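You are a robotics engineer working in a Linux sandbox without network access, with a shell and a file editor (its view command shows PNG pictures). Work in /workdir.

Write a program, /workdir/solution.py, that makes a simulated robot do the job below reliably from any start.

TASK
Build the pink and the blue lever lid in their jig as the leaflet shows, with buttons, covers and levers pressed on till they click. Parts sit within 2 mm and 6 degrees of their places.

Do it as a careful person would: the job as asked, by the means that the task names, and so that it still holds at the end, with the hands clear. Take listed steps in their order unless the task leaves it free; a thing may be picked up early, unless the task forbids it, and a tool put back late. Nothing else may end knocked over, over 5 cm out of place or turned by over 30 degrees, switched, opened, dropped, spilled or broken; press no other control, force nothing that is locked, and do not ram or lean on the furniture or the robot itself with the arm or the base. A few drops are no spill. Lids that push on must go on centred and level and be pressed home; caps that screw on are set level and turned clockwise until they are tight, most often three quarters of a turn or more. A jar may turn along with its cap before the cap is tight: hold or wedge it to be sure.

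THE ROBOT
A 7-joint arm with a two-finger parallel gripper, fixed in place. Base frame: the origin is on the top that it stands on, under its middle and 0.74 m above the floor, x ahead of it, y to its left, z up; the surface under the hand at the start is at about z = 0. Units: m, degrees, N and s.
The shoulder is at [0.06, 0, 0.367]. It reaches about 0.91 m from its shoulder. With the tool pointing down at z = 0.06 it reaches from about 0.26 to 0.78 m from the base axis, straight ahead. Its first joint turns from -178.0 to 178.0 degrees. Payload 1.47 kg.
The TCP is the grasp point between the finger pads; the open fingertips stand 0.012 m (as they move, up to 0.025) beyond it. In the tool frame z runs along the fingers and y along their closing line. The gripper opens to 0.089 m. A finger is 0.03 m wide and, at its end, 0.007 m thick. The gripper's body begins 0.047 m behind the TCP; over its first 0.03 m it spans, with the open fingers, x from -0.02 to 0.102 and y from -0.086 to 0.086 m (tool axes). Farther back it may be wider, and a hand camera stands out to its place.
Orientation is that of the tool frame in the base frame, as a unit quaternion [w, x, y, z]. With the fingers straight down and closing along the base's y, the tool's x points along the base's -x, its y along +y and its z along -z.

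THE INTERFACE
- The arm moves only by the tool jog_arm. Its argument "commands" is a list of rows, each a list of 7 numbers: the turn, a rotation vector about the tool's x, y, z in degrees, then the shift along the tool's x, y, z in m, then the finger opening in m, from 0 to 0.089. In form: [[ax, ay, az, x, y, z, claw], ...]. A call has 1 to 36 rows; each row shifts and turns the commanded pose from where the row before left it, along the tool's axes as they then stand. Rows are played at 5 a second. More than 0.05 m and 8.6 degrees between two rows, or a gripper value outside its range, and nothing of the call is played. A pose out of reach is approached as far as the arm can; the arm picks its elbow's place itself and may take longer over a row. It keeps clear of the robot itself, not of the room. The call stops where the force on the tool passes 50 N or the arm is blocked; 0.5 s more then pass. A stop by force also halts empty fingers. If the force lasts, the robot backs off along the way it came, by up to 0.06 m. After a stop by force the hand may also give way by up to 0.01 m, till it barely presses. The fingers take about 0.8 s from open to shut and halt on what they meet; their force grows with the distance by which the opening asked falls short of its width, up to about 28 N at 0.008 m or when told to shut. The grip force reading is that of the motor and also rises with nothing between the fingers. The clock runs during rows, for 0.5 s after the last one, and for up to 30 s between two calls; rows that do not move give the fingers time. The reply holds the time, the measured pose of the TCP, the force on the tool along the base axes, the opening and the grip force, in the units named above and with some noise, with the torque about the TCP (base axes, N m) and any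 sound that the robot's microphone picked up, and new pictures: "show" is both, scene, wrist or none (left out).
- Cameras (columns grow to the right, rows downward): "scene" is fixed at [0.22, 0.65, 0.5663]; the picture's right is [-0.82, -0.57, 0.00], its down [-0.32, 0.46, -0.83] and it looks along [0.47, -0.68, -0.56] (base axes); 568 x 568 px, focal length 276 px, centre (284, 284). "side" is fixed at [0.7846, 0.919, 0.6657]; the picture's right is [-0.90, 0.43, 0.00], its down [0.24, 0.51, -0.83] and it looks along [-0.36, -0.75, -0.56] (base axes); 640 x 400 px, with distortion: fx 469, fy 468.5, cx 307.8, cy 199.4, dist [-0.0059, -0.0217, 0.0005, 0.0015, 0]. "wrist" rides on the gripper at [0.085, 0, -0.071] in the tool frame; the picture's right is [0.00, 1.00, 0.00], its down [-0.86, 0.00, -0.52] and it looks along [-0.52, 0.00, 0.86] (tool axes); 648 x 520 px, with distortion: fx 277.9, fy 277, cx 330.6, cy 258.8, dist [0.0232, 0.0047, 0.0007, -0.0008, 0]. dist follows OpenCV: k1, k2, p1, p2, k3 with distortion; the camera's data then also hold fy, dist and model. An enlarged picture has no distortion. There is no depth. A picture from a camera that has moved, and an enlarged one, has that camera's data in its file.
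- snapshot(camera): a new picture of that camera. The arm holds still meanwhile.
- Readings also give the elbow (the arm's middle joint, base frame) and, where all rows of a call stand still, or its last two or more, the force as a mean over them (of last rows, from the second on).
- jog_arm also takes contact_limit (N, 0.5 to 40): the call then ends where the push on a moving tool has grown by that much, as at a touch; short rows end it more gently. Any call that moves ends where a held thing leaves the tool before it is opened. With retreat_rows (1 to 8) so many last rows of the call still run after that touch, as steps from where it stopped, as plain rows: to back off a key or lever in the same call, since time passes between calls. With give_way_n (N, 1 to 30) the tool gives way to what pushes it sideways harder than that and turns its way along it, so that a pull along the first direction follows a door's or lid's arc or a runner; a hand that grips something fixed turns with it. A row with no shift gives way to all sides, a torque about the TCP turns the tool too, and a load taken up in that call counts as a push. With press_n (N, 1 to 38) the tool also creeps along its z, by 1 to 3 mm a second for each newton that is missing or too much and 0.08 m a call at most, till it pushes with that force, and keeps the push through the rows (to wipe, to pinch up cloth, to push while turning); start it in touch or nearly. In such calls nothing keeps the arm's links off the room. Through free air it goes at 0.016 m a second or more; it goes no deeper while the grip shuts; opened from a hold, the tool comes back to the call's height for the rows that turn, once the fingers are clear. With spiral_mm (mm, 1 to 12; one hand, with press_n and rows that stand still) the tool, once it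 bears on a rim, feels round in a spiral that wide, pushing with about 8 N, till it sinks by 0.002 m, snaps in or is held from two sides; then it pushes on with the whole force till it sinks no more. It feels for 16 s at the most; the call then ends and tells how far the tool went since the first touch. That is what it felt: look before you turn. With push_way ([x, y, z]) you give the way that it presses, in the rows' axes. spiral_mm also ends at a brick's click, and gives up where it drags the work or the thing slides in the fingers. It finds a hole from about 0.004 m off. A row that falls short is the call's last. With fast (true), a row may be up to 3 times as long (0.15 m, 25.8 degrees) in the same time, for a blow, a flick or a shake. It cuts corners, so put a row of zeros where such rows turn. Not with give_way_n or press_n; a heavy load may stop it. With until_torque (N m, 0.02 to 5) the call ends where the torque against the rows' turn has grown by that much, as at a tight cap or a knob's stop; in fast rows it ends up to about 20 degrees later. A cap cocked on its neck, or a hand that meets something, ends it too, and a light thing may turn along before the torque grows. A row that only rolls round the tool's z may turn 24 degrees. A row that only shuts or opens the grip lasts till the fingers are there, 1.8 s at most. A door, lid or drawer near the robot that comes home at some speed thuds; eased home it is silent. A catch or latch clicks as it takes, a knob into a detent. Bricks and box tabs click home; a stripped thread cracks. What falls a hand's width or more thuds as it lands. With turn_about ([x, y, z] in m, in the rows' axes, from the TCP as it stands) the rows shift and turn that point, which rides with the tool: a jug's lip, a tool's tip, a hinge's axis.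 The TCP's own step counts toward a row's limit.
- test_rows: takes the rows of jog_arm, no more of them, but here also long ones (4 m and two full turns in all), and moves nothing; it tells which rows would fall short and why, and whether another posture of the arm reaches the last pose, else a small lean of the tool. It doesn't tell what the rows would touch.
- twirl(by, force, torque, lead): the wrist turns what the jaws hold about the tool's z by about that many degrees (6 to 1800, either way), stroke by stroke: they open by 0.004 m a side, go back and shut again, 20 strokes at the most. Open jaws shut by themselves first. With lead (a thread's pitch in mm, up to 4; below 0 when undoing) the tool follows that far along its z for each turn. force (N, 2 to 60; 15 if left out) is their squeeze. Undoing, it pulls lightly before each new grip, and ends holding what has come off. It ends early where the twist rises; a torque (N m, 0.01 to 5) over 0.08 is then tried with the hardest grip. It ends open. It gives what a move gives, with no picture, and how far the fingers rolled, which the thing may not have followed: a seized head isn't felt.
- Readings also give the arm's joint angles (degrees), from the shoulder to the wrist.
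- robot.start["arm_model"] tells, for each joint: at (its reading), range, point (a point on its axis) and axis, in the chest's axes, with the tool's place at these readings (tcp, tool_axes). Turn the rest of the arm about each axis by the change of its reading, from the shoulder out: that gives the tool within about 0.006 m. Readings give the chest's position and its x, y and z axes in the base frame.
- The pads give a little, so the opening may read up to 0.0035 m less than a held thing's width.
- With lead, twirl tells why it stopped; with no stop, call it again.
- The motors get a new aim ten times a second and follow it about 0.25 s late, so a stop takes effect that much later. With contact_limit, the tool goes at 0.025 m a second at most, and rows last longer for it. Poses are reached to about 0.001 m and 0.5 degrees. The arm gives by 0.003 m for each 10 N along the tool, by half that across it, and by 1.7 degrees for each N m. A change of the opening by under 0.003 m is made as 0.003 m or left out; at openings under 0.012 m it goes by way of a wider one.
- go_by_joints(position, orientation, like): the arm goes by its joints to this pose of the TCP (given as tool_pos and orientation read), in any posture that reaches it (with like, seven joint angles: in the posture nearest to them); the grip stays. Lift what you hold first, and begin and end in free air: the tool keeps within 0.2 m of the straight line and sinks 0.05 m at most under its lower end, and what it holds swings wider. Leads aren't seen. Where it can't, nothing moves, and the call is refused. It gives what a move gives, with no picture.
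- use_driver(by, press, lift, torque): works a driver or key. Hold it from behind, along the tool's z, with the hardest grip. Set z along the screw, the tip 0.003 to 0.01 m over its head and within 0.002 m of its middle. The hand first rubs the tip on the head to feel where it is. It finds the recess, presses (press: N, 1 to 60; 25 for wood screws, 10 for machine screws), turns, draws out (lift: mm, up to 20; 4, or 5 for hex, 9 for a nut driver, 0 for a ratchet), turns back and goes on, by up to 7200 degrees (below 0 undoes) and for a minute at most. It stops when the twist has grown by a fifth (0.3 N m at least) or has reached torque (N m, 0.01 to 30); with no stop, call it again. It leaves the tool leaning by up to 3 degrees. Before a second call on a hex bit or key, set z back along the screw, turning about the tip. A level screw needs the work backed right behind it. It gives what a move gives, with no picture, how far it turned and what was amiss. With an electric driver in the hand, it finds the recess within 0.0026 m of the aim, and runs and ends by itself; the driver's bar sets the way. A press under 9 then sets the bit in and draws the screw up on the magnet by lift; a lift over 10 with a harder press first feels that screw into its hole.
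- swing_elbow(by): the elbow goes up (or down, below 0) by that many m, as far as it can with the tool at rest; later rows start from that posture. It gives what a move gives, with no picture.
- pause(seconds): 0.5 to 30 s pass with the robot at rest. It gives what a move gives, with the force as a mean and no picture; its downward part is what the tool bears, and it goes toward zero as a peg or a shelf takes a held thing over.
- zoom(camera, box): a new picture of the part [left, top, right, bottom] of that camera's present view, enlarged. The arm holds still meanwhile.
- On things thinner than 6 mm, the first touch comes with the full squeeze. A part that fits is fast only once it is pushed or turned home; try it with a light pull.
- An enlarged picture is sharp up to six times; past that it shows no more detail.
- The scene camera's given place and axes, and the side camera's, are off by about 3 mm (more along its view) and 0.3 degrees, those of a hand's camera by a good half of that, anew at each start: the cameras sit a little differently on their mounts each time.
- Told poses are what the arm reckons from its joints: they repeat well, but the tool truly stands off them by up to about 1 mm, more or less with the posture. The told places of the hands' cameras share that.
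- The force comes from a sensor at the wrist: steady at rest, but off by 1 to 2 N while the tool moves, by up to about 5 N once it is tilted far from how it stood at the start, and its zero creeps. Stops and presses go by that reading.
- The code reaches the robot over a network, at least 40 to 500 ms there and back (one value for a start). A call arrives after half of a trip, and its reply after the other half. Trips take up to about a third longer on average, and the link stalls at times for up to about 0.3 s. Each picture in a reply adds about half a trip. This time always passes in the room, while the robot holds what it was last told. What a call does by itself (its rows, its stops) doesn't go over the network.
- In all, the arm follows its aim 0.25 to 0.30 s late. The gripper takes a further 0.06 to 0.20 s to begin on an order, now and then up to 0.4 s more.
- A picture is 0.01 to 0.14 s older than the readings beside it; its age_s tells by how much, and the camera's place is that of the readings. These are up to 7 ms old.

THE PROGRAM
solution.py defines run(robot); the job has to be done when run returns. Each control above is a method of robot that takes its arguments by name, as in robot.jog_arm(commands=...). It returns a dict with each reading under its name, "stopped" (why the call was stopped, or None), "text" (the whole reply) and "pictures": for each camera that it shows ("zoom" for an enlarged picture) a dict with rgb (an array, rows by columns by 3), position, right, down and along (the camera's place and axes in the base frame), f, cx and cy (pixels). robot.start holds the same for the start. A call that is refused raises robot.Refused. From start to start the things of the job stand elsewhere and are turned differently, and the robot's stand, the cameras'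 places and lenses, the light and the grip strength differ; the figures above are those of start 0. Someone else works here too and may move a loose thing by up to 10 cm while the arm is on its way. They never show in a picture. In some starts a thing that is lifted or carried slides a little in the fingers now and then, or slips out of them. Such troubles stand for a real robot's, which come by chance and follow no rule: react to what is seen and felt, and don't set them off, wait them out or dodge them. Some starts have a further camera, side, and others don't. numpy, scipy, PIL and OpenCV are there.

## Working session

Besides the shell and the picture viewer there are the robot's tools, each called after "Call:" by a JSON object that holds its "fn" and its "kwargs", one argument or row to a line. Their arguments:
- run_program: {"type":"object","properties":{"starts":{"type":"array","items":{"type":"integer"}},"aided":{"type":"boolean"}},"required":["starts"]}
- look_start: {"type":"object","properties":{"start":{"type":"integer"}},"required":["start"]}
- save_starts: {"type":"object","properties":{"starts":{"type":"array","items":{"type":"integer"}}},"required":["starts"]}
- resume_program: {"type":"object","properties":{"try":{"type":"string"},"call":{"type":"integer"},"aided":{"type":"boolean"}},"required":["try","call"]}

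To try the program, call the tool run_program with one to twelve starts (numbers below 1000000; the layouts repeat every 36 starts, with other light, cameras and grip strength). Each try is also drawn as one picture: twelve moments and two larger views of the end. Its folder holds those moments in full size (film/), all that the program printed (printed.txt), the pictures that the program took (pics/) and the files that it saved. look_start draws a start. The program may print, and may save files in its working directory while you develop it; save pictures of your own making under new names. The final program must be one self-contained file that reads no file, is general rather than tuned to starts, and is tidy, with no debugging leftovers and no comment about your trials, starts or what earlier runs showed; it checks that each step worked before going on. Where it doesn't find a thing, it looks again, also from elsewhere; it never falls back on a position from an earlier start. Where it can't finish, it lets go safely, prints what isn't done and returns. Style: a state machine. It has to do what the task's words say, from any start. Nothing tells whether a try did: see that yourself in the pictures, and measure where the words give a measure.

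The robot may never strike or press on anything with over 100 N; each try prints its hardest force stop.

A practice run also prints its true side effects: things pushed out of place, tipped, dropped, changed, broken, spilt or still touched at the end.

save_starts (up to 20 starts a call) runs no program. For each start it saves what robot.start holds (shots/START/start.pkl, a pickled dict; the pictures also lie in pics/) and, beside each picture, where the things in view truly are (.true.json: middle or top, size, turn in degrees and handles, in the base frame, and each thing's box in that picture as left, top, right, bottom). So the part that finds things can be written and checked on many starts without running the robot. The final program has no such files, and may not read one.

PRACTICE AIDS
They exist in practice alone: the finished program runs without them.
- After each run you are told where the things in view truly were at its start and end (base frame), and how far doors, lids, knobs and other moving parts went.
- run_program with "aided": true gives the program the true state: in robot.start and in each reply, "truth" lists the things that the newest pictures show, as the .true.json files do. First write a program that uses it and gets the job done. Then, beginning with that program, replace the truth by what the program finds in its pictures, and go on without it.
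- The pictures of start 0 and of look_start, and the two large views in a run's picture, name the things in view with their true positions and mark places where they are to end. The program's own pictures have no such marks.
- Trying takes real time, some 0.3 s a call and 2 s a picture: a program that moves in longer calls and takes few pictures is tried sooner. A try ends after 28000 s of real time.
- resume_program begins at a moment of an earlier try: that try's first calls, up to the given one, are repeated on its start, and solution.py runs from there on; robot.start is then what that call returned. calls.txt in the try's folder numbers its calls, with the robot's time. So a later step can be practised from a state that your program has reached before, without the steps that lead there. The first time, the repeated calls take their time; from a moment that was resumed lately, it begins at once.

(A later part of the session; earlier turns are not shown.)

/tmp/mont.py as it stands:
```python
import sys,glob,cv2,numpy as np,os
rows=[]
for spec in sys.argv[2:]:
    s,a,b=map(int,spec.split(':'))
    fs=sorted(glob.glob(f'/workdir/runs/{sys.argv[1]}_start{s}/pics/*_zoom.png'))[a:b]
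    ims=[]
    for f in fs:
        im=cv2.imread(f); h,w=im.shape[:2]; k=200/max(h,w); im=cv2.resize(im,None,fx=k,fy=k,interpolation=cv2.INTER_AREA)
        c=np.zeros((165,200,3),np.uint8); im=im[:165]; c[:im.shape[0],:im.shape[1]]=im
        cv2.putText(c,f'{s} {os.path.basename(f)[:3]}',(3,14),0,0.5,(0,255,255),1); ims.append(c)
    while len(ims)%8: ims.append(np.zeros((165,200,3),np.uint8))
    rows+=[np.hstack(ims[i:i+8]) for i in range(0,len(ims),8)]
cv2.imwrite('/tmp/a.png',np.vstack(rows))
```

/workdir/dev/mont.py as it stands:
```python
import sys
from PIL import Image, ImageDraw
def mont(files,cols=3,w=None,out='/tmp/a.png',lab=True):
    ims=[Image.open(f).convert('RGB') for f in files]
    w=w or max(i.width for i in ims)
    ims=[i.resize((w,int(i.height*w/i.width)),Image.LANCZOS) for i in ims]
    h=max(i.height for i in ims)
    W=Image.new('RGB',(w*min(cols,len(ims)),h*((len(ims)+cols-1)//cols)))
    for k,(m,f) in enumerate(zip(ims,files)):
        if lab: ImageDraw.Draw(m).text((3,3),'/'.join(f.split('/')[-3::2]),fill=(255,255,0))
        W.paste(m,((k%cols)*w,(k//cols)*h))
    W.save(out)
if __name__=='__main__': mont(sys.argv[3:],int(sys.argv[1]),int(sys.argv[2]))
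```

View /tmp/a.png

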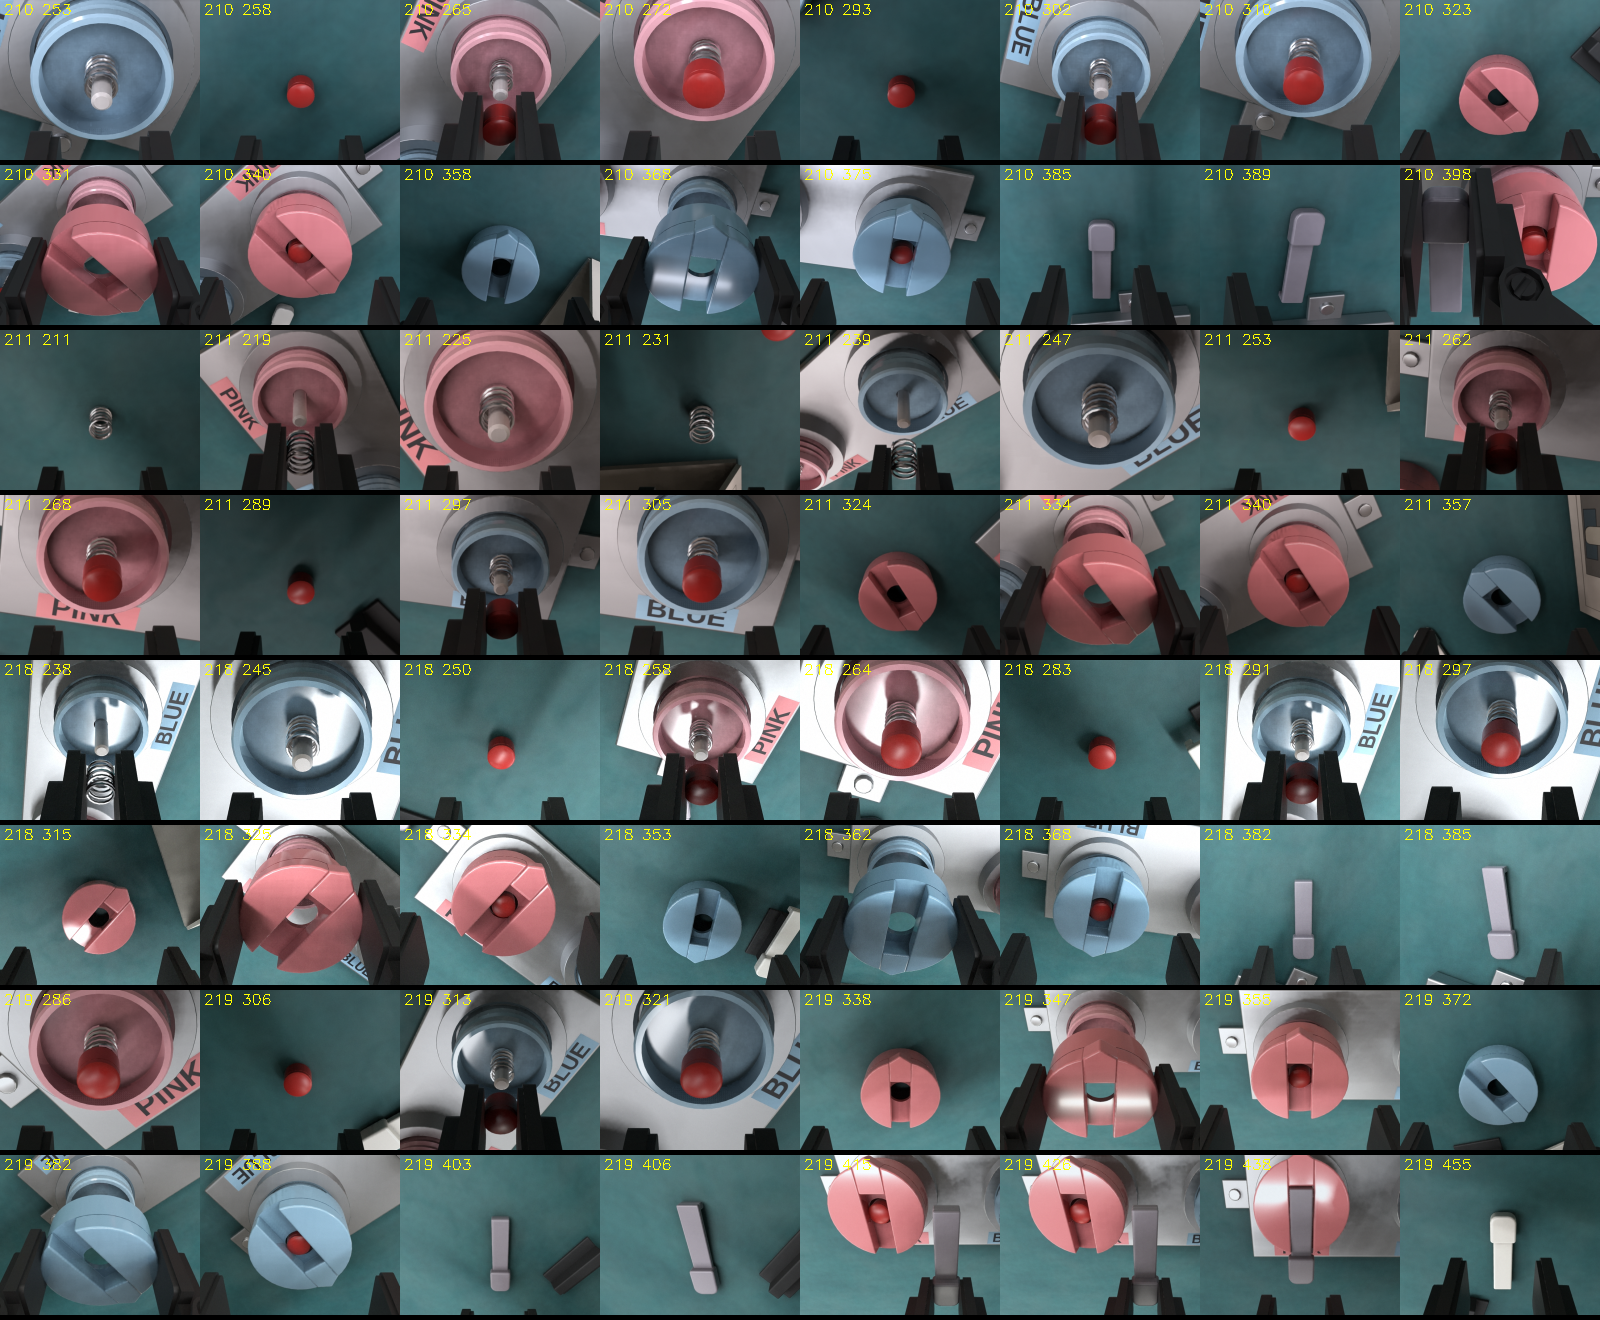

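Call:
{"fn": "run_program", "kwargs": {
  "starts": [221,222,223,224,225,226,227,228,229,230,231,232]
}}

```text
start 221: the program ran to its end; ended at 998 s after 609 calls; force stops 0; side effects: none; picture: runs/100_start221/film.png
truly, at the start (base frame, m): lid valve middle [0.365, 0.22, 0.023], turned 42.0 degrees; valve seal middle [0.536, 0.145, 0.006], turned -20.0 degrees; lid stopper middle [0.398, -0.064, 0.012], turned 55.0 degrees; valve spring middle [0.452, -0.007, 0.008], turned 163.0 degrees; lid valve middle [0.173, -0.104, 0.023], turned -86.0 degrees; valve seal middle [0.336, -0.027, 0.006], turned 8.0 degrees; lid stopper middle [0.29, -0.141, 0.012], turned -13.0 degrees; valve spring middle [0.185, 0.079, 0.008], turned -149.0 degrees; valve button middle [0.493, 0.349, 0.006], turned -165.0 degrees; lid cover middle [0.607, 0.375, 0.014], turned 110.0 degrees; lid lever middle [0.479, 0.379, 0.01], turned -58.0 degrees; valve button middle [0.088, -0.361, 0.006], turned -96.0 degrees; lid cover middle [0.448, 0.092, 0.014], turned -17.0 degrees; lid lever middle [0.192, -0.321, 0.005], turned -147.0 degrees
truly, at the end (base frame, m): lid valve middle [0.339, 0.107, 0.035], turned 18.0 degrees; valve seal middle [0.263, 0.028, 0.022], turned -24.0 degrees; lid stopper middle [0.339, 0.107, 0.032], turned 90.0 degrees; valve spring middle [0.262, 0.029, 0.041], turned 164.0 degrees; lid valve middle [0.262, 0.029, 0.035], turned -41.0 degrees; valve seal middle [0.339, 0.107, 0.022], turned 29.0 degrees; lid stopper middle [0.263, 0.029, 0.032], turned 23.0 degrees; valve spring middle [0.339, 0.106, 0.041], turned -142.0 degrees; lid cover middle [0.34, 0.105, 0.052], turned -46.0 degrees; lid lever middle [0.325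, 0.121, 0.063], turned -46.0 degrees; valve button middle [0.339, 0.107, 0.056], turned 5.0 degrees; lid cover middle [0.264, 0.027, 0.052], turned -45.0 degrees; lid lever middle [0.249, 0.042, 0.063], turned -45.0 degrees; leaflet middle [0.522, -0.155, 0.133], turned -135.0 degrees
button of the blue lid: it is not where it seemed to be
button of the blue lid: it is not where it seemed to be
Both lids are built.

start 222: the program ran to its end; ended at 629 s after 466 calls; force stops 0; side effects: none; picture: runs/100_start222/film.png
truly, at the start (base frame, m): lid valve middle [0.579, 0.233, 0.023], turned -22.0 degrees; valve seal middle [0.436, 0.236, 0.006], turned -145.0 degrees; lid stopper middle [0.522, 0.026, 0.012], turned -147.0 degrees; valve spring middle [0.579, 0.159, 0.008], turned -153.0 degrees; lid valve middle [0.314, -0.232, 0.023], turned -59.0 degrees; valve seal middle [0.239, -0.059, 0.006], turned -128.0 degrees; lid stopper middle [0.377, -0.321, 0.012], turned -161.0 degrees; valve spring middle [0.356, -0.168, 0.008], turned -123.0 degrees; valve button middle [0.734, 0.11, 0.006], turned -35.0 degrees; lid cover middle [0.484, 0.35, 0.014], turned -76.0 degrees; lid lever middle [0.695, 0.256, 0.005], turned 108.0 degrees; valve button middle [0.38, -0.131, 0.006], turned 77.0 degrees; lid cover middle [0.43, -0.045, 0.014], turned 110.0 degrees; lid lever middle [0.272, -0.198, 0.006], turned -139.0 degrees; leaflet middle [0.604, -0.105, 0.133], turned -135.0 degrees
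truly, at the end (base frame, m): lid valve middle [0.41, 0.107, 0.035], turned -29.0 degrees; valve seal middle [0.41, 0.107, 0.022], turned -160.0 degrees; lid stopper middle [0.41, 0.107, 0.032], turned -136.0 degrees; valve spring middle [0.41, 0.107, 0.041], turned -158.0 degrees; lid valve middle [0.333, 0.028, 0.035], turned -12.0 degrees; valve seal middle [0.333, 0.028, 0.022], turned -102.0 degrees; lid stopper middle [0.333, 0.028, 0.032], turned -106.0 degrees; valve spring middle [0.333, 0.028, 0.041], turned -95.0 degrees; valve button middle [0.333, 0.028, 0.056], turned -34.0 degrees; lid cover middle [0.411, 0.105, 0.052], turned -45.0 degrees; lid lever middle [0.396, 0.121, 0.063], turned -45.0 degrees; valve button middle [0.41, 0.107, 0.056], turned 110.0 degrees; lid cover middle [0.334, 0.027, 0.052], turned -45.0 degrees; lid lever middle [0.319, 0.042, 0.063], turned -46.0 degrees; leaflet middle [0.604, -0.105, 0.133], turned -135.0 degrees
Both lids are built.

start 223: the program ran to its end; ended at 805 s after 469 calls; force stops 0; side effects: none; picture: runs/100_start223/film.png
truly, at the start (base frame, m): lid valve middle [0.373, 0.147, 0.023], turned 64.0 degrees; valve seal middle [0.583, 0.342, 0.006], turned 141.0 degrees; lid stopper middle [0.522, 0.074, 0.012], turned 179.0 degrees; valve spring middle [0.467, 0.3, 0.008], turned -32.0 degrees; lid valve middle [0.373, -0.132, 0.023], turned -71.0 degrees; valve seal middle [0.308, -0.433, 0.006], turned -81.0 degrees; lid stopper middle [0.428, -0.035, 0.012], turned 8.0 degrees; valve spring middle [0.324, -0.19, 0.008], turned 166.0 degrees; valve button middle [0.436, 0.106, 0.006], turned -81.0 degrees; lid cover middle [0.732, 0.007, 0.014], turned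 -169.0 degrees; lid lever middle [0.666, 0.171, 0.005], turned -121.0 degrees; valve button middle [0.189, -0.051, 0.006], turned 112.0 degrees; lid cover middle [0.234, -0.172, 0.014], turned -46.0 degrees; lid lever middle [0.273, -0.329, 0.005], turned 79.0 degrees; leaflet middle [0.522, -0.225, 0.133], turned -135.0 degrees
truly, at the end (base frame, m): lid valve middle [0.262, -0.042, 0.035], turned -139.0 degrees; valve seal middle [0.262, -0.042, 0.022], turned 48.0 degrees; lid stopper middle [0.339, 0.036, 0.032], turned 175.0 degrees; valve spring middle [0.262, -0.042, 0.041], turned -81.0 degrees; lid valve middle [0.339, 0.036, 0.035], turned -48.0 degrees; valve seal middle [0.339, 0.035, 0.022], turned -57.0 degrees; lid stopper middle [0.262, -0.042, 0.032], turned 1.0 degrees; valve spring middle [0.339, 0.035, 0.041], turned -141.0 degrees; valve button middle [0.262, -0.042, 0.056], turned -26.0 degrees; lid cover middle [0.34, 0.034, 0.052], turned -46.0 degrees; lid lever middle [0.325, 0.05, 0.063], turned -45.0 degrees; valve button middle [0.339, 0.036, 0.056], turned 135.0 degrees; lid cover middle [0.263, -0.043, 0.052], turned -46.0 degrees; lid lever middle [0.248, -0.028, 0.063], turned -46.0 degrees; leaflet middle [0.522, -0.225, 0.133], turned -135.0 degrees
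seal of the pink lid: there is no free way to it
Both lids are built.

start 224: the program ran to its end; ended at 806 s after 488 calls; force stops 0; side effects: none; picture: runs/100_start224/film.png
truly, at the start (base frame, m): lid valve middle [0.358, 0.602, 0.023], turned -167.0 degrees; valve seal middle [0.425, 0.696, 0.006], turned 65.0 degrees; lid stopper middle [0.521, 0.515, 0.012], turned 168.0 degrees; valve spring middle [0.459, 0.496, 0.008], turned -137.0 degrees; lid valve middle [0.282, 0.004, 0.023], turned 82.0 degrees; valve seal middle [0.383, 0.266, 0.006], turned -24.0 degrees; lid stopper middle [0.411, 0.177, 0.012], turned 158.0 degrees; valve spring middle [0.353, 0.13, 0.008], turned -167.0 degrees; valve button middle [0.224, 0.46, 0.006], turned 103.0 degrees; lid cover middle [0.269, 0.599, 0.014], turned 142.0 degrees; lid lever middle [0.365, 0.453, 0.005], turned -167.0 degrees; valve button middle [0.424, 0.07, 0.006], turned -15.0 degrees; lid cover middle [0.521, -0.116, 0.014], turned -105.0 degrees; lid lever middle [0.309, 0.085, 0.005], turned -165.0 degrees; leaflet middle [0.572, 0.233, 0.133], turned -90.0 degrees
truly, at the end (base frame, m): lid valve middle [0.265, 0.315, 0.035], turned 180.0 degrees; valve seal middle [0.265, 0.206, 0.022], turned 138.0 degrees; lid stopper middle [0.265, 0.315, 0.032], turned 178.0 degrees; valve spring middle [0.265, 0.206, 0.041], turned -145.0 degrees; lid valve middle [0.265, 0.206, 0.035], turned 128.0 degrees; valve seal middle [0.265, 0.315, 0.022], turned -5.0 degrees; lid stopper middle [0.265, 0.206, 0.032], turned 180.0 degrees; valve spring middle [0.264, 0.315, 0.041], turned -135.0 degrees; valve button middle [0.265, 0.315, 0.056], turned 93.0 degrees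; lid cover middle [0.267, 0.315, 0.052], turned -1.0 degrees; lid lever middle [0.245, 0.316, 0.063], turned -1.0 degrees; valve button middle [0.265, 0.206, 0.056], turned 18.0 degrees; lid cover middle [0.267, 0.206, 0.052], turned 1.0 degrees; lid lever middle [0.245, 0.205, 0.063], turned 1.0 degrees; leaflet middle [0.572, 0.233, 0.133], turned -90.0 degrees
valve of the pink lid: the fingers did not close on it
valve of the pink lid: it is no longer where it was
Both lids are built.

start 225: the program ran to its end; ended at 695 s after 483 calls; force stops 0; side effects: none; picture: runs/100_start225/film.png
truly, at the start (base frame, m): lid valve middle [0.676, 0.349, 0.023], turned -96.0 degrees; valve seal middle [0.716, 0.218, 0.006], turned 79.0 degrees; lid stopper middle [0.525, 0.32, 0.012], turned 41.0 degrees; valve spring middle [0.571, -0.041, 0.008], turned -177.0 degrees; lid valve middle [0.386, -0.227, 0.023], turned 110.0 degrees; valve seal middle [0.477, -0.017, 0.006], turned -46.0 degrees; lid stopper middle [0.555, 0.024, 0.012], turned 149.0 degrees; valve button middle [0.522, 0.203, 0.006], turned 103.0 degrees; lid cover middle [0.632, 0.107, 0.014], turned 7.0 degrees; lid lever middle [0.771, 0.076, 0.005], turned -69.0 degrees; valve button middle [0.379, -0.166, 0.006], turned -106.0 degrees; lid cover middle [0.405, -0.091, 0.014], turned 141.0 degrees; lid lever middle [0.255, -0.314, 0.005], turned -147.0 degrees
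truly, at the end (base frame, m): lid valve middle [0.368, -0.007, 0.035], turned -134.0 degrees; valve seal middle [0.368, -0.007, 0.022], turned 62.0 degrees; lid stopper middle [0.446, 0.071, 0.032], turned 15.0 degrees; valve spring middle [0.446, 0.071, 0.041], turned -173.0 degrees; lid valve middle [0.446, 0.071, 0.035], turned 154.0 degrees; valve seal middle [0.446, 0.071, 0.022], turned -29.0 degrees; lid stopper middle [0.368, -0.006, 0.032], turned 138.0 degrees; valve button middle [0.368, -0.007, 0.056], turned 76.0 degrees; lid cover middle [0.447, 0.07, 0.052], turned -45.0 degrees; lid lever middle [0.432, 0.085, 0.063], turned -45.0 degrees; valve button middle [0.446, 0.071, 0.056], turned -72.0 degrees; lid cover middle [0.369, -0.008, 0.052], turned -46.0 degrees; lid lever middle [0.354, 0.008, 0.063], turned -46.0 degrees; leaflet middle [0.603, -0.215, 0.133], turned -135.0 degrees
Both lids are built.

start 226: the program ran to its end; ended at 824 s after 468 calls; force stops 0; side effects: none; picture: runs/100_start226/film.png
truly, at the start (base frame, m): lid valve middle [0.515, 0.377, 0.023], turned -57.0 degrees; valve seal middle [0.426, 0.246, 0.006], turned -69.0 degrees; lid stopper middle [0.364, 0.454, 0.012], turned 151.0 degrees; valve spring middle [0.573, 0.357, 0.008], turned 161.0 degrees; lid valve middle [0.263, -0.182, 0.023], turned 19.0 degrees; valve seal middle [0.382, 0.045, 0.006], turned -163.0 degrees; lid stopper middle [0.353, 0.124, 0.012], turned -6.0 degrees; valve spring middle [0.162, 0.012, 0.008], turned -156.0 degrees; valve button middle [0.503, 0.282, 0.006], turned 57.0 degrees; lid cover middle [0.732, 0.321, 0.014], turned 89.0 degrees; lid lever middle [0.598, 0.481, 0.005], turned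 14.0 degrees; lid cover middle [0.274, 0.009, 0.014], turned 42.0 degrees; lid lever middle [0.226, -0.07, 0.018], turned -45.0 degrees; leaflet middle [0.561, 0.023, 0.133], turned -134.0 degrees
truly, at the end (base frame, m): lid valve middle [0.374, 0.282, 0.035], turned -48.0 degrees; valve seal middle [0.374, 0.282, 0.022], turned -67.0 degrees; lid stopper middle [0.374, 0.282, 0.032], turned 136.0 degrees; valve spring middle [0.374, 0.282, 0.041], turned 170.0 degrees; lid valve middle [0.297, 0.205, 0.035], turned 102.0 degrees; valve seal middle [0.297, 0.205, 0.022], turned -127.0 degrees; lid stopper middle [0.296, 0.205, 0.032], turned 11.0 degrees; valve spring middle [0.297, 0.204, 0.041], turned -88.0 degrees; valve button middle [0.374, 0.282, 0.056], turned 66.0 degrees; lid cover middle [0.375, 0.281, 0.052], turned -45.0 degrees; lid lever middle [0.36, 0.296, 0.063], turned -45.0 degrees; lid cover middle [0.298, 0.203, 0.052], turned -46.0 degrees; lid lever middle [0.283, 0.219, 0.063], turned -46.0 degrees; leaflet middle [0.561, 0.023, 0.133], turned -134.0 degrees
Both lids are built.

start 227: the program ran to its end; ended at 567 s after 428 calls; force stops 0; side effects: none; picture: runs/100_start227/film.png
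truly, at the start (base frame, m): lid valve middle [0.453, 0.0, 0.023], turned 87.0 degrees; valve seal middle [0.523, 0.467, 0.006], turned -129.0 degrees; lid stopper middle [0.482, 0.342, 0.012], turned 47.0 degrees; valve spring middle [0.509, 0.012, 0.008], turned -52.0 degrees; lid valve middle [0.306, 0.281, 0.023], turned 70.0 degrees; valve seal middle [0.345, 0.014, 0.006], turned 32.0 degrees; lid stopper middle [0.407, -0.06, 0.012], turned 113.0 degrees; valve button middle [0.535, 0.271, 0.006], turned -89.0 degrees; lid cover middle [0.582, 0.151, 0.014], turned -21.0 degrees; lid lever middle [0.487, 0.139, 0.005], turned -12.0 degrees; valve button middle [0.319, -0.035, 0.006], turned 117.0 degrees; lid cover middle [0.222, -0.065, 0.014], turned -150.0 degrees; lid lever middle [0.372, -0.003, 0.005], turned -118.0 degrees; leaflet middle [0.558, -0.119, 0.133], turned -135.0 degrees
truly, at the end (base frame, m): lid valve middle [0.375, 0.142, 0.035], turned 113.0 degrees; valve seal middle [0.296, 0.064, 0.022], turned -168.0 degrees; lid stopper middle [0.374, 0.142, 0.032], turned 29.0 degrees; valve spring middle [0.375, 0.142, 0.041], turned -20.0 degrees; lid valve middle [0.296, 0.064, 0.035], turned 31.0 degrees; valve seal middle [0.375, 0.141, 0.022], turned 58.0 degrees; lid stopper middle [0.296, 0.064, 0.032], turned 135.0 degrees; valve button middle [0.296, 0.064, 0.056], turned -109.0 degrees; lid cover middle [0.376, 0.14, 0.052], turned -46.0 degrees; lid lever middle [0.361, 0.155, 0.063], turned -46.0 degrees; valve button middle [0.375, 0.142, 0.056], turned 153.0 degrees; lid cover middle [0.297, 0.063, 0.052], turned -46.0 degrees; lid lever middle [0.283, 0.078, 0.063], turned -47.0 degrees; leaflet middle [0.558, -0.119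, 0.133], turned -135.0 degrees
Both lids are built.

start 228: the program ran to its end; ended at 804 s after 494 calls; force stops 0; side effects: none; picture: runs/100_start228/film.png
truly, at the start (base frame, m): lid valve middle [0.533, 0.128, 0.023], turned -149.0 degrees; valve seal middle [0.599, 0.345, 0.006], turned 2.0 degrees; lid stopper middle [0.497, 0.278, 0.012], turned -169.0 degrees; valve spring middle [0.685, 0.421, 0.008], turned 162.0 degrees; lid valve middle [0.464, 0.101, 0.023], turned 146.0 degrees; valve seal middle [0.303, 0.016, 0.006], turned -135.0 degrees; lid stopper middle [0.362, -0.047, 0.012], turned -136.0 degrees; valve spring middle [0.195, -0.007, 0.008], turned 6.0 degrees; valve button middle [0.607, 0.161, 0.006], turned 146.0 degrees; lid cover middle [0.366, 0.336, 0.014], turned 171.0 degrees; lid lever middle [0.747, 0.372, 0.005], turned 43.0 degrees; valve button middle [0.45, -0.008, 0.006], turned 23.0 degrees; lid cover middle [0.331, -0.117, 0.014], turned -43.0 degrees; lid lever middle [0.264, -0.248, 0.005], turned 69.0 degrees; leaflet middle [0.523, -0.142, 0.133], turned -137.0 degrees
truly, at the end (base frame, m): lid valve middle [0.331, 0.099, 0.035], turned -136.0 degrees; valve seal middle [0.331, 0.099, 0.022], turned -14.0 degrees; lid stopper middle [0.409, 0.177, 0.032], turned -177.0 degrees; valve spring middle [0.331, 0.099, 0.041], turned 136.0 degrees; lid valve middle [0.41, 0.177, 0.035], turned 161.0 degrees; valve seal middle [0.41, 0.177, 0.022], turned -112.0 degrees; lid stopper middle [0.331, 0.1, 0.032], turned -114.0 degrees; valve spring middle [0.409, 0.177, 0.041], turned 26.0 degrees; valve button middle [0.331, 0.099, 0.056], turned 150.0 degrees; lid cover middle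 [0.411, 0.175, 0.052], turned -46.0 degrees; lid lever middle [0.396, 0.191, 0.063], turned -46.0 degrees; valve button middle [0.41, 0.177, 0.056], turned 51.0 degrees; lid cover middle [0.333, 0.098, 0.052], turned -47.0 degrees; lid lever middle [0.318, 0.114, 0.063], turned -47.0 degrees; leaflet middle [0.523, -0.142, 0.133], turned -137.0 degrees
valve of the blue lid: the fingers did not close on it
lever of the blue lid: it did not click
Both lids are built.

start 229: the program ran to its end; ended at 653 s after 456 calls; force stops 0; side effects: none; picture: runs/100_start229/film.png
truly, at the start (base frame, m): lid valve middle [0.496, 0.485, 0.023], turned 79.0 degrees; valve seal middle [0.665, 0.521, 0.006], turned -154.0 degrees; lid stopper middle [0.434, 0.182, 0.012], turned -28.0 degrees; valve spring middle [0.592, 0.45, 0.008], turned -115.0 degrees; lid valve middle [0.249, 0.1, 0.023], turned 145.0 degrees; valve seal middle [0.177, 0.025, 0.006], turned -157.0 degrees; lid stopper middle [0.34, 0.07, 0.012], turned 32.0 degrees; valve spring middle [0.182, 0.227, 0.008], turned 66.0 degrees; valve button middle [0.483, 0.229, 0.006], turned -44.0 degrees; lid cover middle [0.568, 0.266, 0.014], turned 41.0 degrees; lid lever middle [0.717, 0.32, 0.005], turned 9.0 degrees; valve button middle [0.375, 0.127, 0.006], turned -5.0 degrees; lid cover middle [0.262, 0.001, 0.014], turned -44.0 degrees; lid lever middle [0.292, -0.085, 0.005], turned 70.0 degrees; leaflet middle [0.568, 0.053, 0.133], turned -133.0 degrees
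truly, at the end (base frame, m): lid valve middle [0.297, 0.205, 0.035], turned 68.0 degrees; valve seal middle [0.297, 0.206, 0.022], turned 135.0 degrees; lid stopper middle [0.375, 0.283, 0.032], turned -13.0 degrees; valve spring middle [0.297, 0.205, 0.041], turned -108.0 degrees; lid valve middle [0.375, 0.283, 0.035], turned 145.0 degrees; valve seal middle [0.375, 0.283, 0.022], turned 123.0 degrees; lid stopper middle [0.297, 0.206, 0.032], turned 58.0 degrees; valve spring middle [0.375, 0.283, 0.041], turned 54.0 degrees; valve button middle [0.297, 0.205, 0.056], turned -33.0 degrees; lid cover middle [0.376, 0.281, 0.052], turned -45.0 degrees; lid lever middle [0.361, 0.297, 0.063], turned -45.0 degrees; valve button middle [0.375, 0.283, 0.056], turned 10.0 degrees; lid cover middle [0.298, 0.204, 0.052], turned -45.0 degrees; lid lever middle [0.283, 0.219, 0.063], turned -45.0 degrees; leaflet middle [0.568, 0.053, 0.133], turned -133.0 degrees
Both lids are built.

start 230: the program ran to its end; ended at 773 s after 548 calls; force stops 0; side effects: none; picture: runs/100_start230/film.png
truly, at the start (base frame, m): lid valve middle [0.42, 0.258, 0.023], turned -151.0 degrees; valve seal middle [0.499, 0.453, 0.006], turned 10.0 degrees; lid stopper middle [0.185, 0.475, 0.012], turned 126.0 degrees; valve spring middle [0.354, 0.239, 0.008], turned -177.0 degrees; lid valve middle [0.398, -0.026, 0.023], turned 58.0 degrees; valve seal middle [0.423, 0.155, 0.006], turned -62.0 degrees; lid stopper middle [0.28, -0.117, 0.012], turned 167.0 degrees; valve spring middle [0.324, 0.038, 0.008], turned 141.0 degrees; valve button middle [0.307, 0.289, 0.006], turned -170.0 degrees; lid cover middle [0.41, 0.594, 0.014], turned -110.0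 degrees; lid lever middle [0.306, 0.335, 0.005], turned -166.0 degrees; valve button middle [0.326, -0.041, 0.006], turned -68.0 degrees; lid cover middle [0.375, -0.283, 0.014], turned 22.0 degrees; lid lever middle [0.474, -0.113, 0.005], turned -108.0 degrees; leaflet middle [0.575, 0.158, 0.133], turned -89.0 degrees
truly, at the end (base frame, m): lid valve middle [0.264, 0.215, 0.035], turned -139.0 degrees; valve seal middle [0.265, 0.106, 0.022], turned -5.0 degrees; lid stopper middle [0.264, 0.215, 0.032], turned 97.0 degrees; valve spring middle [0.264, 0.216, 0.041], turned -159.0 degrees; lid valve middle [0.265, 0.106, 0.035], turned 165.0 degrees; valve seal middle [0.264, 0.216, 0.022], turned -40.0 degrees; lid stopper middle [0.265, 0.106, 0.032], turned -165.0 degrees; valve spring middle [0.265, 0.105, 0.041], turned 151.0 degrees; valve button middle [0.264, 0.215, 0.056], turned -171.0 degrees; lid cover middle [0.266, 0.215, 0.052], turned -1.0 degrees; lid lever middle [0.245, 0.216, 0.063], turned -1.0 degrees; valve button middle [0.265, 0.106, 0.056], turned -41.0 degrees; lid cover middle [0.267, 0.106, 0.052], turned 0.0 degrees; lid lever middle [0.246, 0.105, 0.063], turned 1.0 degrees; leaflet middle [0.575, 0.158, 0.133], turned -89.0 degrees
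valve of the blue lid: it does not go in
Both lids are built.

start 231: the program ran to its end; ended at 781 s after 454 calls; force stops 0; side effects: none; picture: runs/100_start231/film.png
truly, at the start (base frame, m): lid valve middle [0.44, -0.017, 0.023], turned -31.0 degrees; valve seal middle [0.635, 0.253, 0.006], turned -75.0 degrees; lid stopper middle [0.567, 0.061, 0.012], turned 26.0 degrees; valve spring middle [0.374, -0.04, 0.008], turned 123.0 degrees; lid valve middle [0.513, 0.009, 0.023], turned -148.0 degrees; valve seal middle [0.477, -0.068, 0.006], turned -111.0 degrees; lid stopper middle [0.408, -0.105, 0.012], turned 152.0 degrees; valve spring middle [0.294, -0.105, 0.008], turned 36.0 degrees; valve button middle [0.723, 0.134, 0.006], turned -24.0 degrees; lid cover middle [0.406, 0.299, 0.014], turned 175.0 degrees; lid lever middle [0.67, 0.124, 0.005], turned -33.0 degrees; valve button middle [0.303, -0.065, 0.006], turned -69.0 degrees; lid cover middle [0.34, -0.19, 0.014], turned -36.0 degrees; lid lever middle [0.236, -0.305, 0.005], turned 83.0 degrees
truly, at the end (base frame, m): lid valve middle [0.41, 0.107, 0.035], turned -22.0 degrees; valve seal middle [0.332, 0.028, 0.022], turned -95.0 degrees; lid stopper middle [0.41, 0.107, 0.032], turned 40.0 degrees; valve spring middle [0.41, 0.107, 0.041], turned 139.0 degrees; lid valve middle [0.333, 0.029, 0.035], turned -148.0 degrees; valve seal middle [0.41, 0.107, 0.022], turned -91.0 degrees; lid stopper middle [0.333, 0.029, 0.032], turned 175.0 degrees; valve spring middle [0.332, 0.029, 0.041], turned 59.0 degrees; valve button middle [0.333, 0.029, 0.056], turned -33.0 degrees; lid cover middle [0.411, 0.105, 0.052], turned -46.0 degrees; lid lever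 middle [0.396, 0.121, 0.063], turned -46.0 degrees; valve button middle [0.41, 0.107, 0.056], turned -35.0 degrees; lid cover middle [0.334, 0.028, 0.052], turned -43.0 degrees; lid lever middle [0.319, 0.042, 0.063], turned -44.0 degrees; leaflet middle [0.593, -0.155, 0.133], turned -135.0 degrees
seal of the blue lid: it is no longer where it was
Both lids are built.

start 232: the program ran to its end; ended at 656 s after 468 calls; force stops 0; side effects: none; picture: runs/100_start232/film.png
truly, at the start (base frame, m): lid valve middle [0.727, 0.295, 0.023], turned 170.0 degrees; valve seal middle [0.618, 0.462, 0.006], turned 53.0 degrees; lid stopper middle [0.484, 0.23, 0.012], turned 111.0 degrees; valve spring middle [0.557, 0.334, 0.008], turned -150.0 degrees; lid valve middle [0.358, 0.078, 0.023], turned -73.0 degrees; valve seal middle [0.203, -0.229, 0.006], turned -94.0 degrees; lid stopper middle [0.454, 0.087, 0.012], turned 100.0 degrees; valve spring middle [0.278, 0.026, 0.008], turned 87.0 degrees; valve button middle [0.559, 0.25, 0.006], turned -31.0 degrees; lid cover middle [0.453, 0.429, 0.014], turned 124.0 degrees; lid lever middle [0.582, 0.441, 0.005], turned -14.0 degrees; valve button middle [0.27, -0.128, 0.006], turned 22.0 degrees; lid cover middle [0.313, -0.047, 0.014], turned 149.0 degrees; lid lever middle [0.229, 0.114, 0.012], turned -110.0 degrees; leaflet middle [0.558, -0.049, 0.133], turned -135.0 degrees
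truly, at the end (base frame, m): lid valve middle [0.297, 0.135, 0.035], turned 177.0 degrees; valve seal middle [0.375, 0.212, 0.022], turned 45.0 degrees; lid stopper middle [0.375, 0.212, 0.032], turned 114.0 degrees; valve spring middle [0.297, 0.135, 0.041], turned -172.0 degrees; lid valve middle [0.375, 0.211, 0.035], turned -62.0 degrees; valve seal middle [0.298, 0.135, 0.022], turned -6.0 degrees; lid stopper middle [0.297, 0.135, 0.032], turned 115.0 degrees; valve spring middle [0.375, 0.212, 0.041], turned 110.0 degrees; valve button middle [0.375, 0.211, 0.056], turned -31.0 degrees; lid cover middle [0.376, 0.21, 0.052], turned -46.0 degrees; lid lever middle [0.361, 0.226, 0.063], turned -46.0 degrees; valve button middle [0.297, 0.135, 0.056], turned 84.0 degrees; lid cover middle [0.298, 0.134, 0.052], turned -46.0 degrees; lid lever middle [0.283, 0.149, 0.063], turned -46.0 degrees; leaflet middle [0.558, -0.049, 0.133], turned -135.0 degrees
Both lids are built.
```

```bash
cd /workdir; python3 /tmp/mont.py 100 221:-28:-12 225:-36:-20 226:-28:-12 227:-36:-20
```

```text
(no output)
```

View /tmp/a.png

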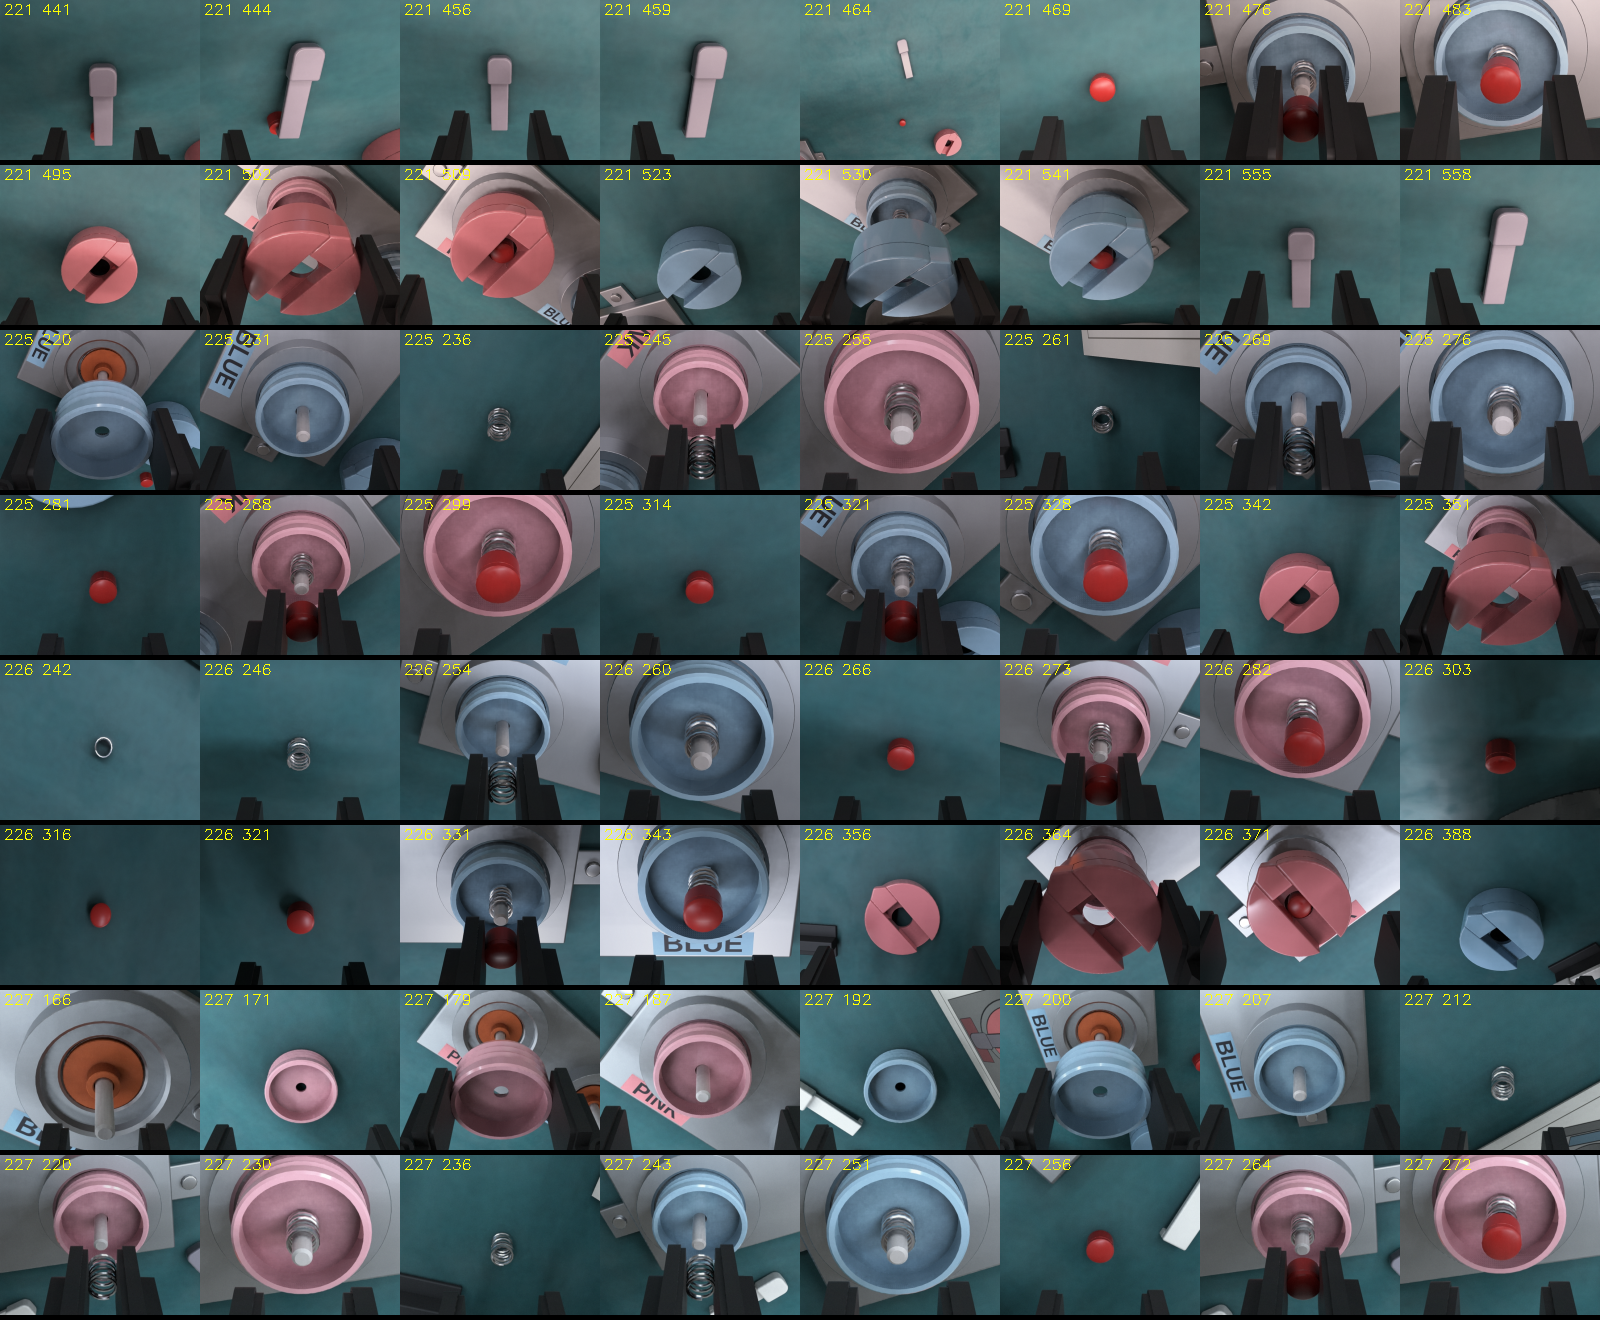

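View /workdir/runs/100_start221/film.png

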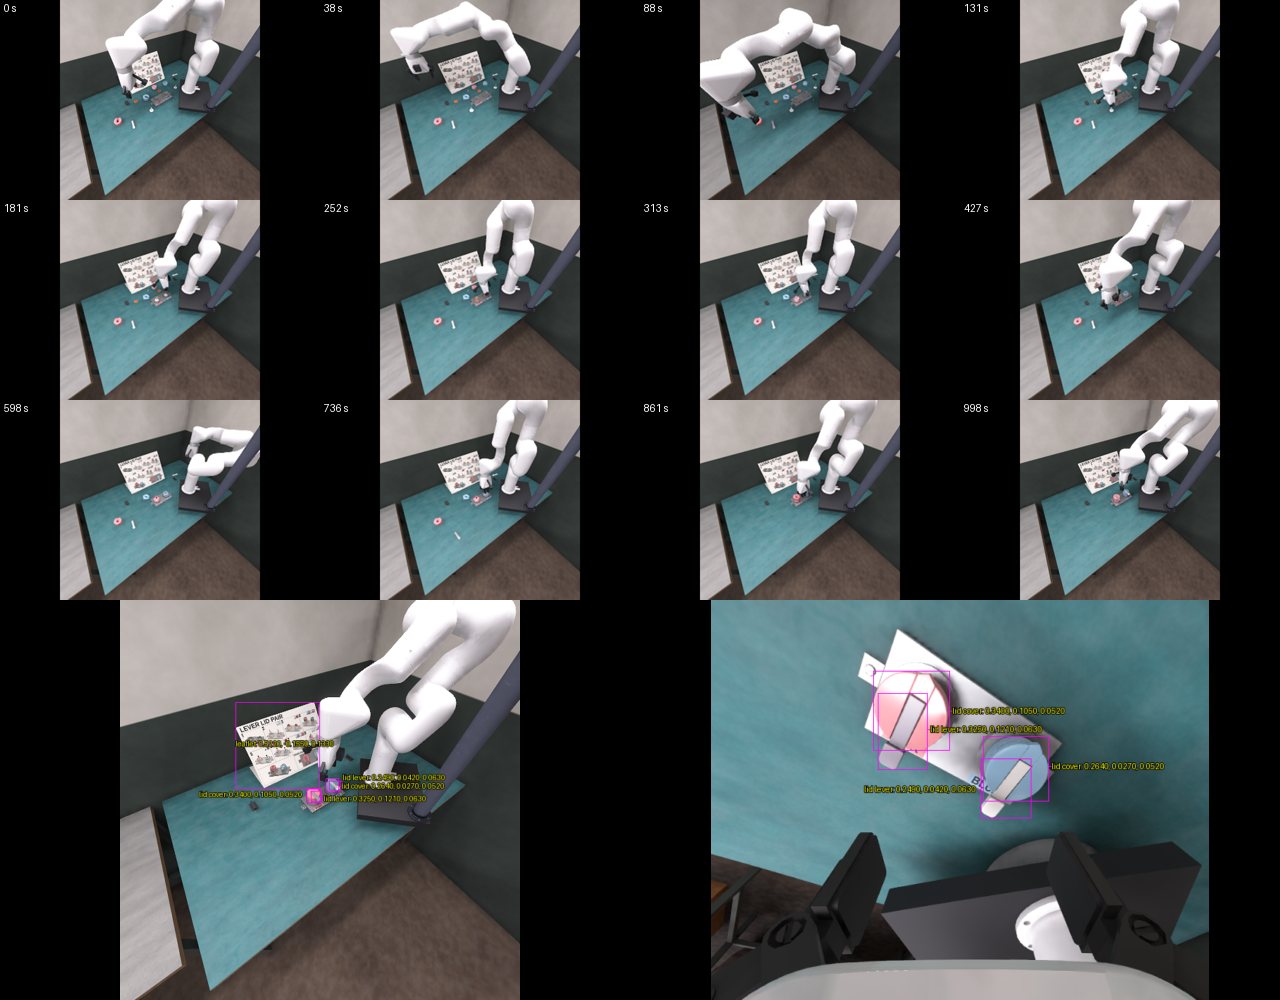

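```bash
cd /workdir; cmp solution.py dev/final_098.py && echo same; grep -nE "open\(|pickle|truth|#dbg|imwrite|note\(" solution.py; grep -nE "^(import|from) " solution.py; echo; grep -HE "left the tool|slipped" runs/{098,099,100}_start*/printed.txt | cut -c1-130; echo; cat runs/{098,099,100}_start*/printed.txt | sed -E 's/^[a-z]+ of the (pink|blue) lid: //' | cut -c1-70 | sort | uniq -c | sort -rn; echo; cat runs/098_start207/printed.txt
```

```text
same
7:from collections import namedtuple
8:from dataclasses import dataclass, field, replace
9:from functools import cached_property, lru_cache
10:from itertools import islice, product
12:import cv2
13:import numpy as np
14:from scipy.spatial.transform import Rotation

runs/098_start197/printed.txt:lever of the pink lid: a move ended early (the held thing left the tool; the commanded pose is now t
runs/098_start203/printed.txt:lever of the blue lid: a move ended early (stopped in row 6: the held thing left the tool; the comma
runs/099_start217/printed.txt:stopper of the blue lid: a move ended early (stopped in row 1: the held thing left the tool; the com
runs/099_start217/printed.txt:spring of the blue lid: it slipped out of the fingers
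runs/099_start217/printed.txt:button of the blue lid: a move ended early (the held thing left the tool; the commanded pose is now 
runs/099_start219/printed.txt:lever of the blue lid: a move ended early (the held thing left the tool; the commanded pose is now t

     35 Both lids are built.
     12 it is no longer where it was
     10 it did not click
      6 the fingers did not close on it
      3 a move ended early (the held thing left the tool; the commanded pose i
      2 there is no free way to it
      2 it is nowhere to be seen
      2 it is not where it seemed to be
      2 it does not go in
      1 the hand cannot get at it
      1 it slipped out of the fingers
      1 a move ended early (stopped in row 6: the held thing left the tool; th
      1 a move ended early (stopped in row 1: the held thing left the tool; th
      1 Not done: cover of the pink lid, cover of the blue lid, lever of the p

cover of the pink lid: the fingers did not close on it
cover of the pink lid: it is no longer where it was
cover of the pink lid: the hand cannot get at it
cover of the pink lid: it is nowhere to be seen
cover of the pink lid: it is nowhere to be seen
Not done: cover of the pink lid, cover of the blue lid, lever of the pink lid, lever of the blue lid
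```

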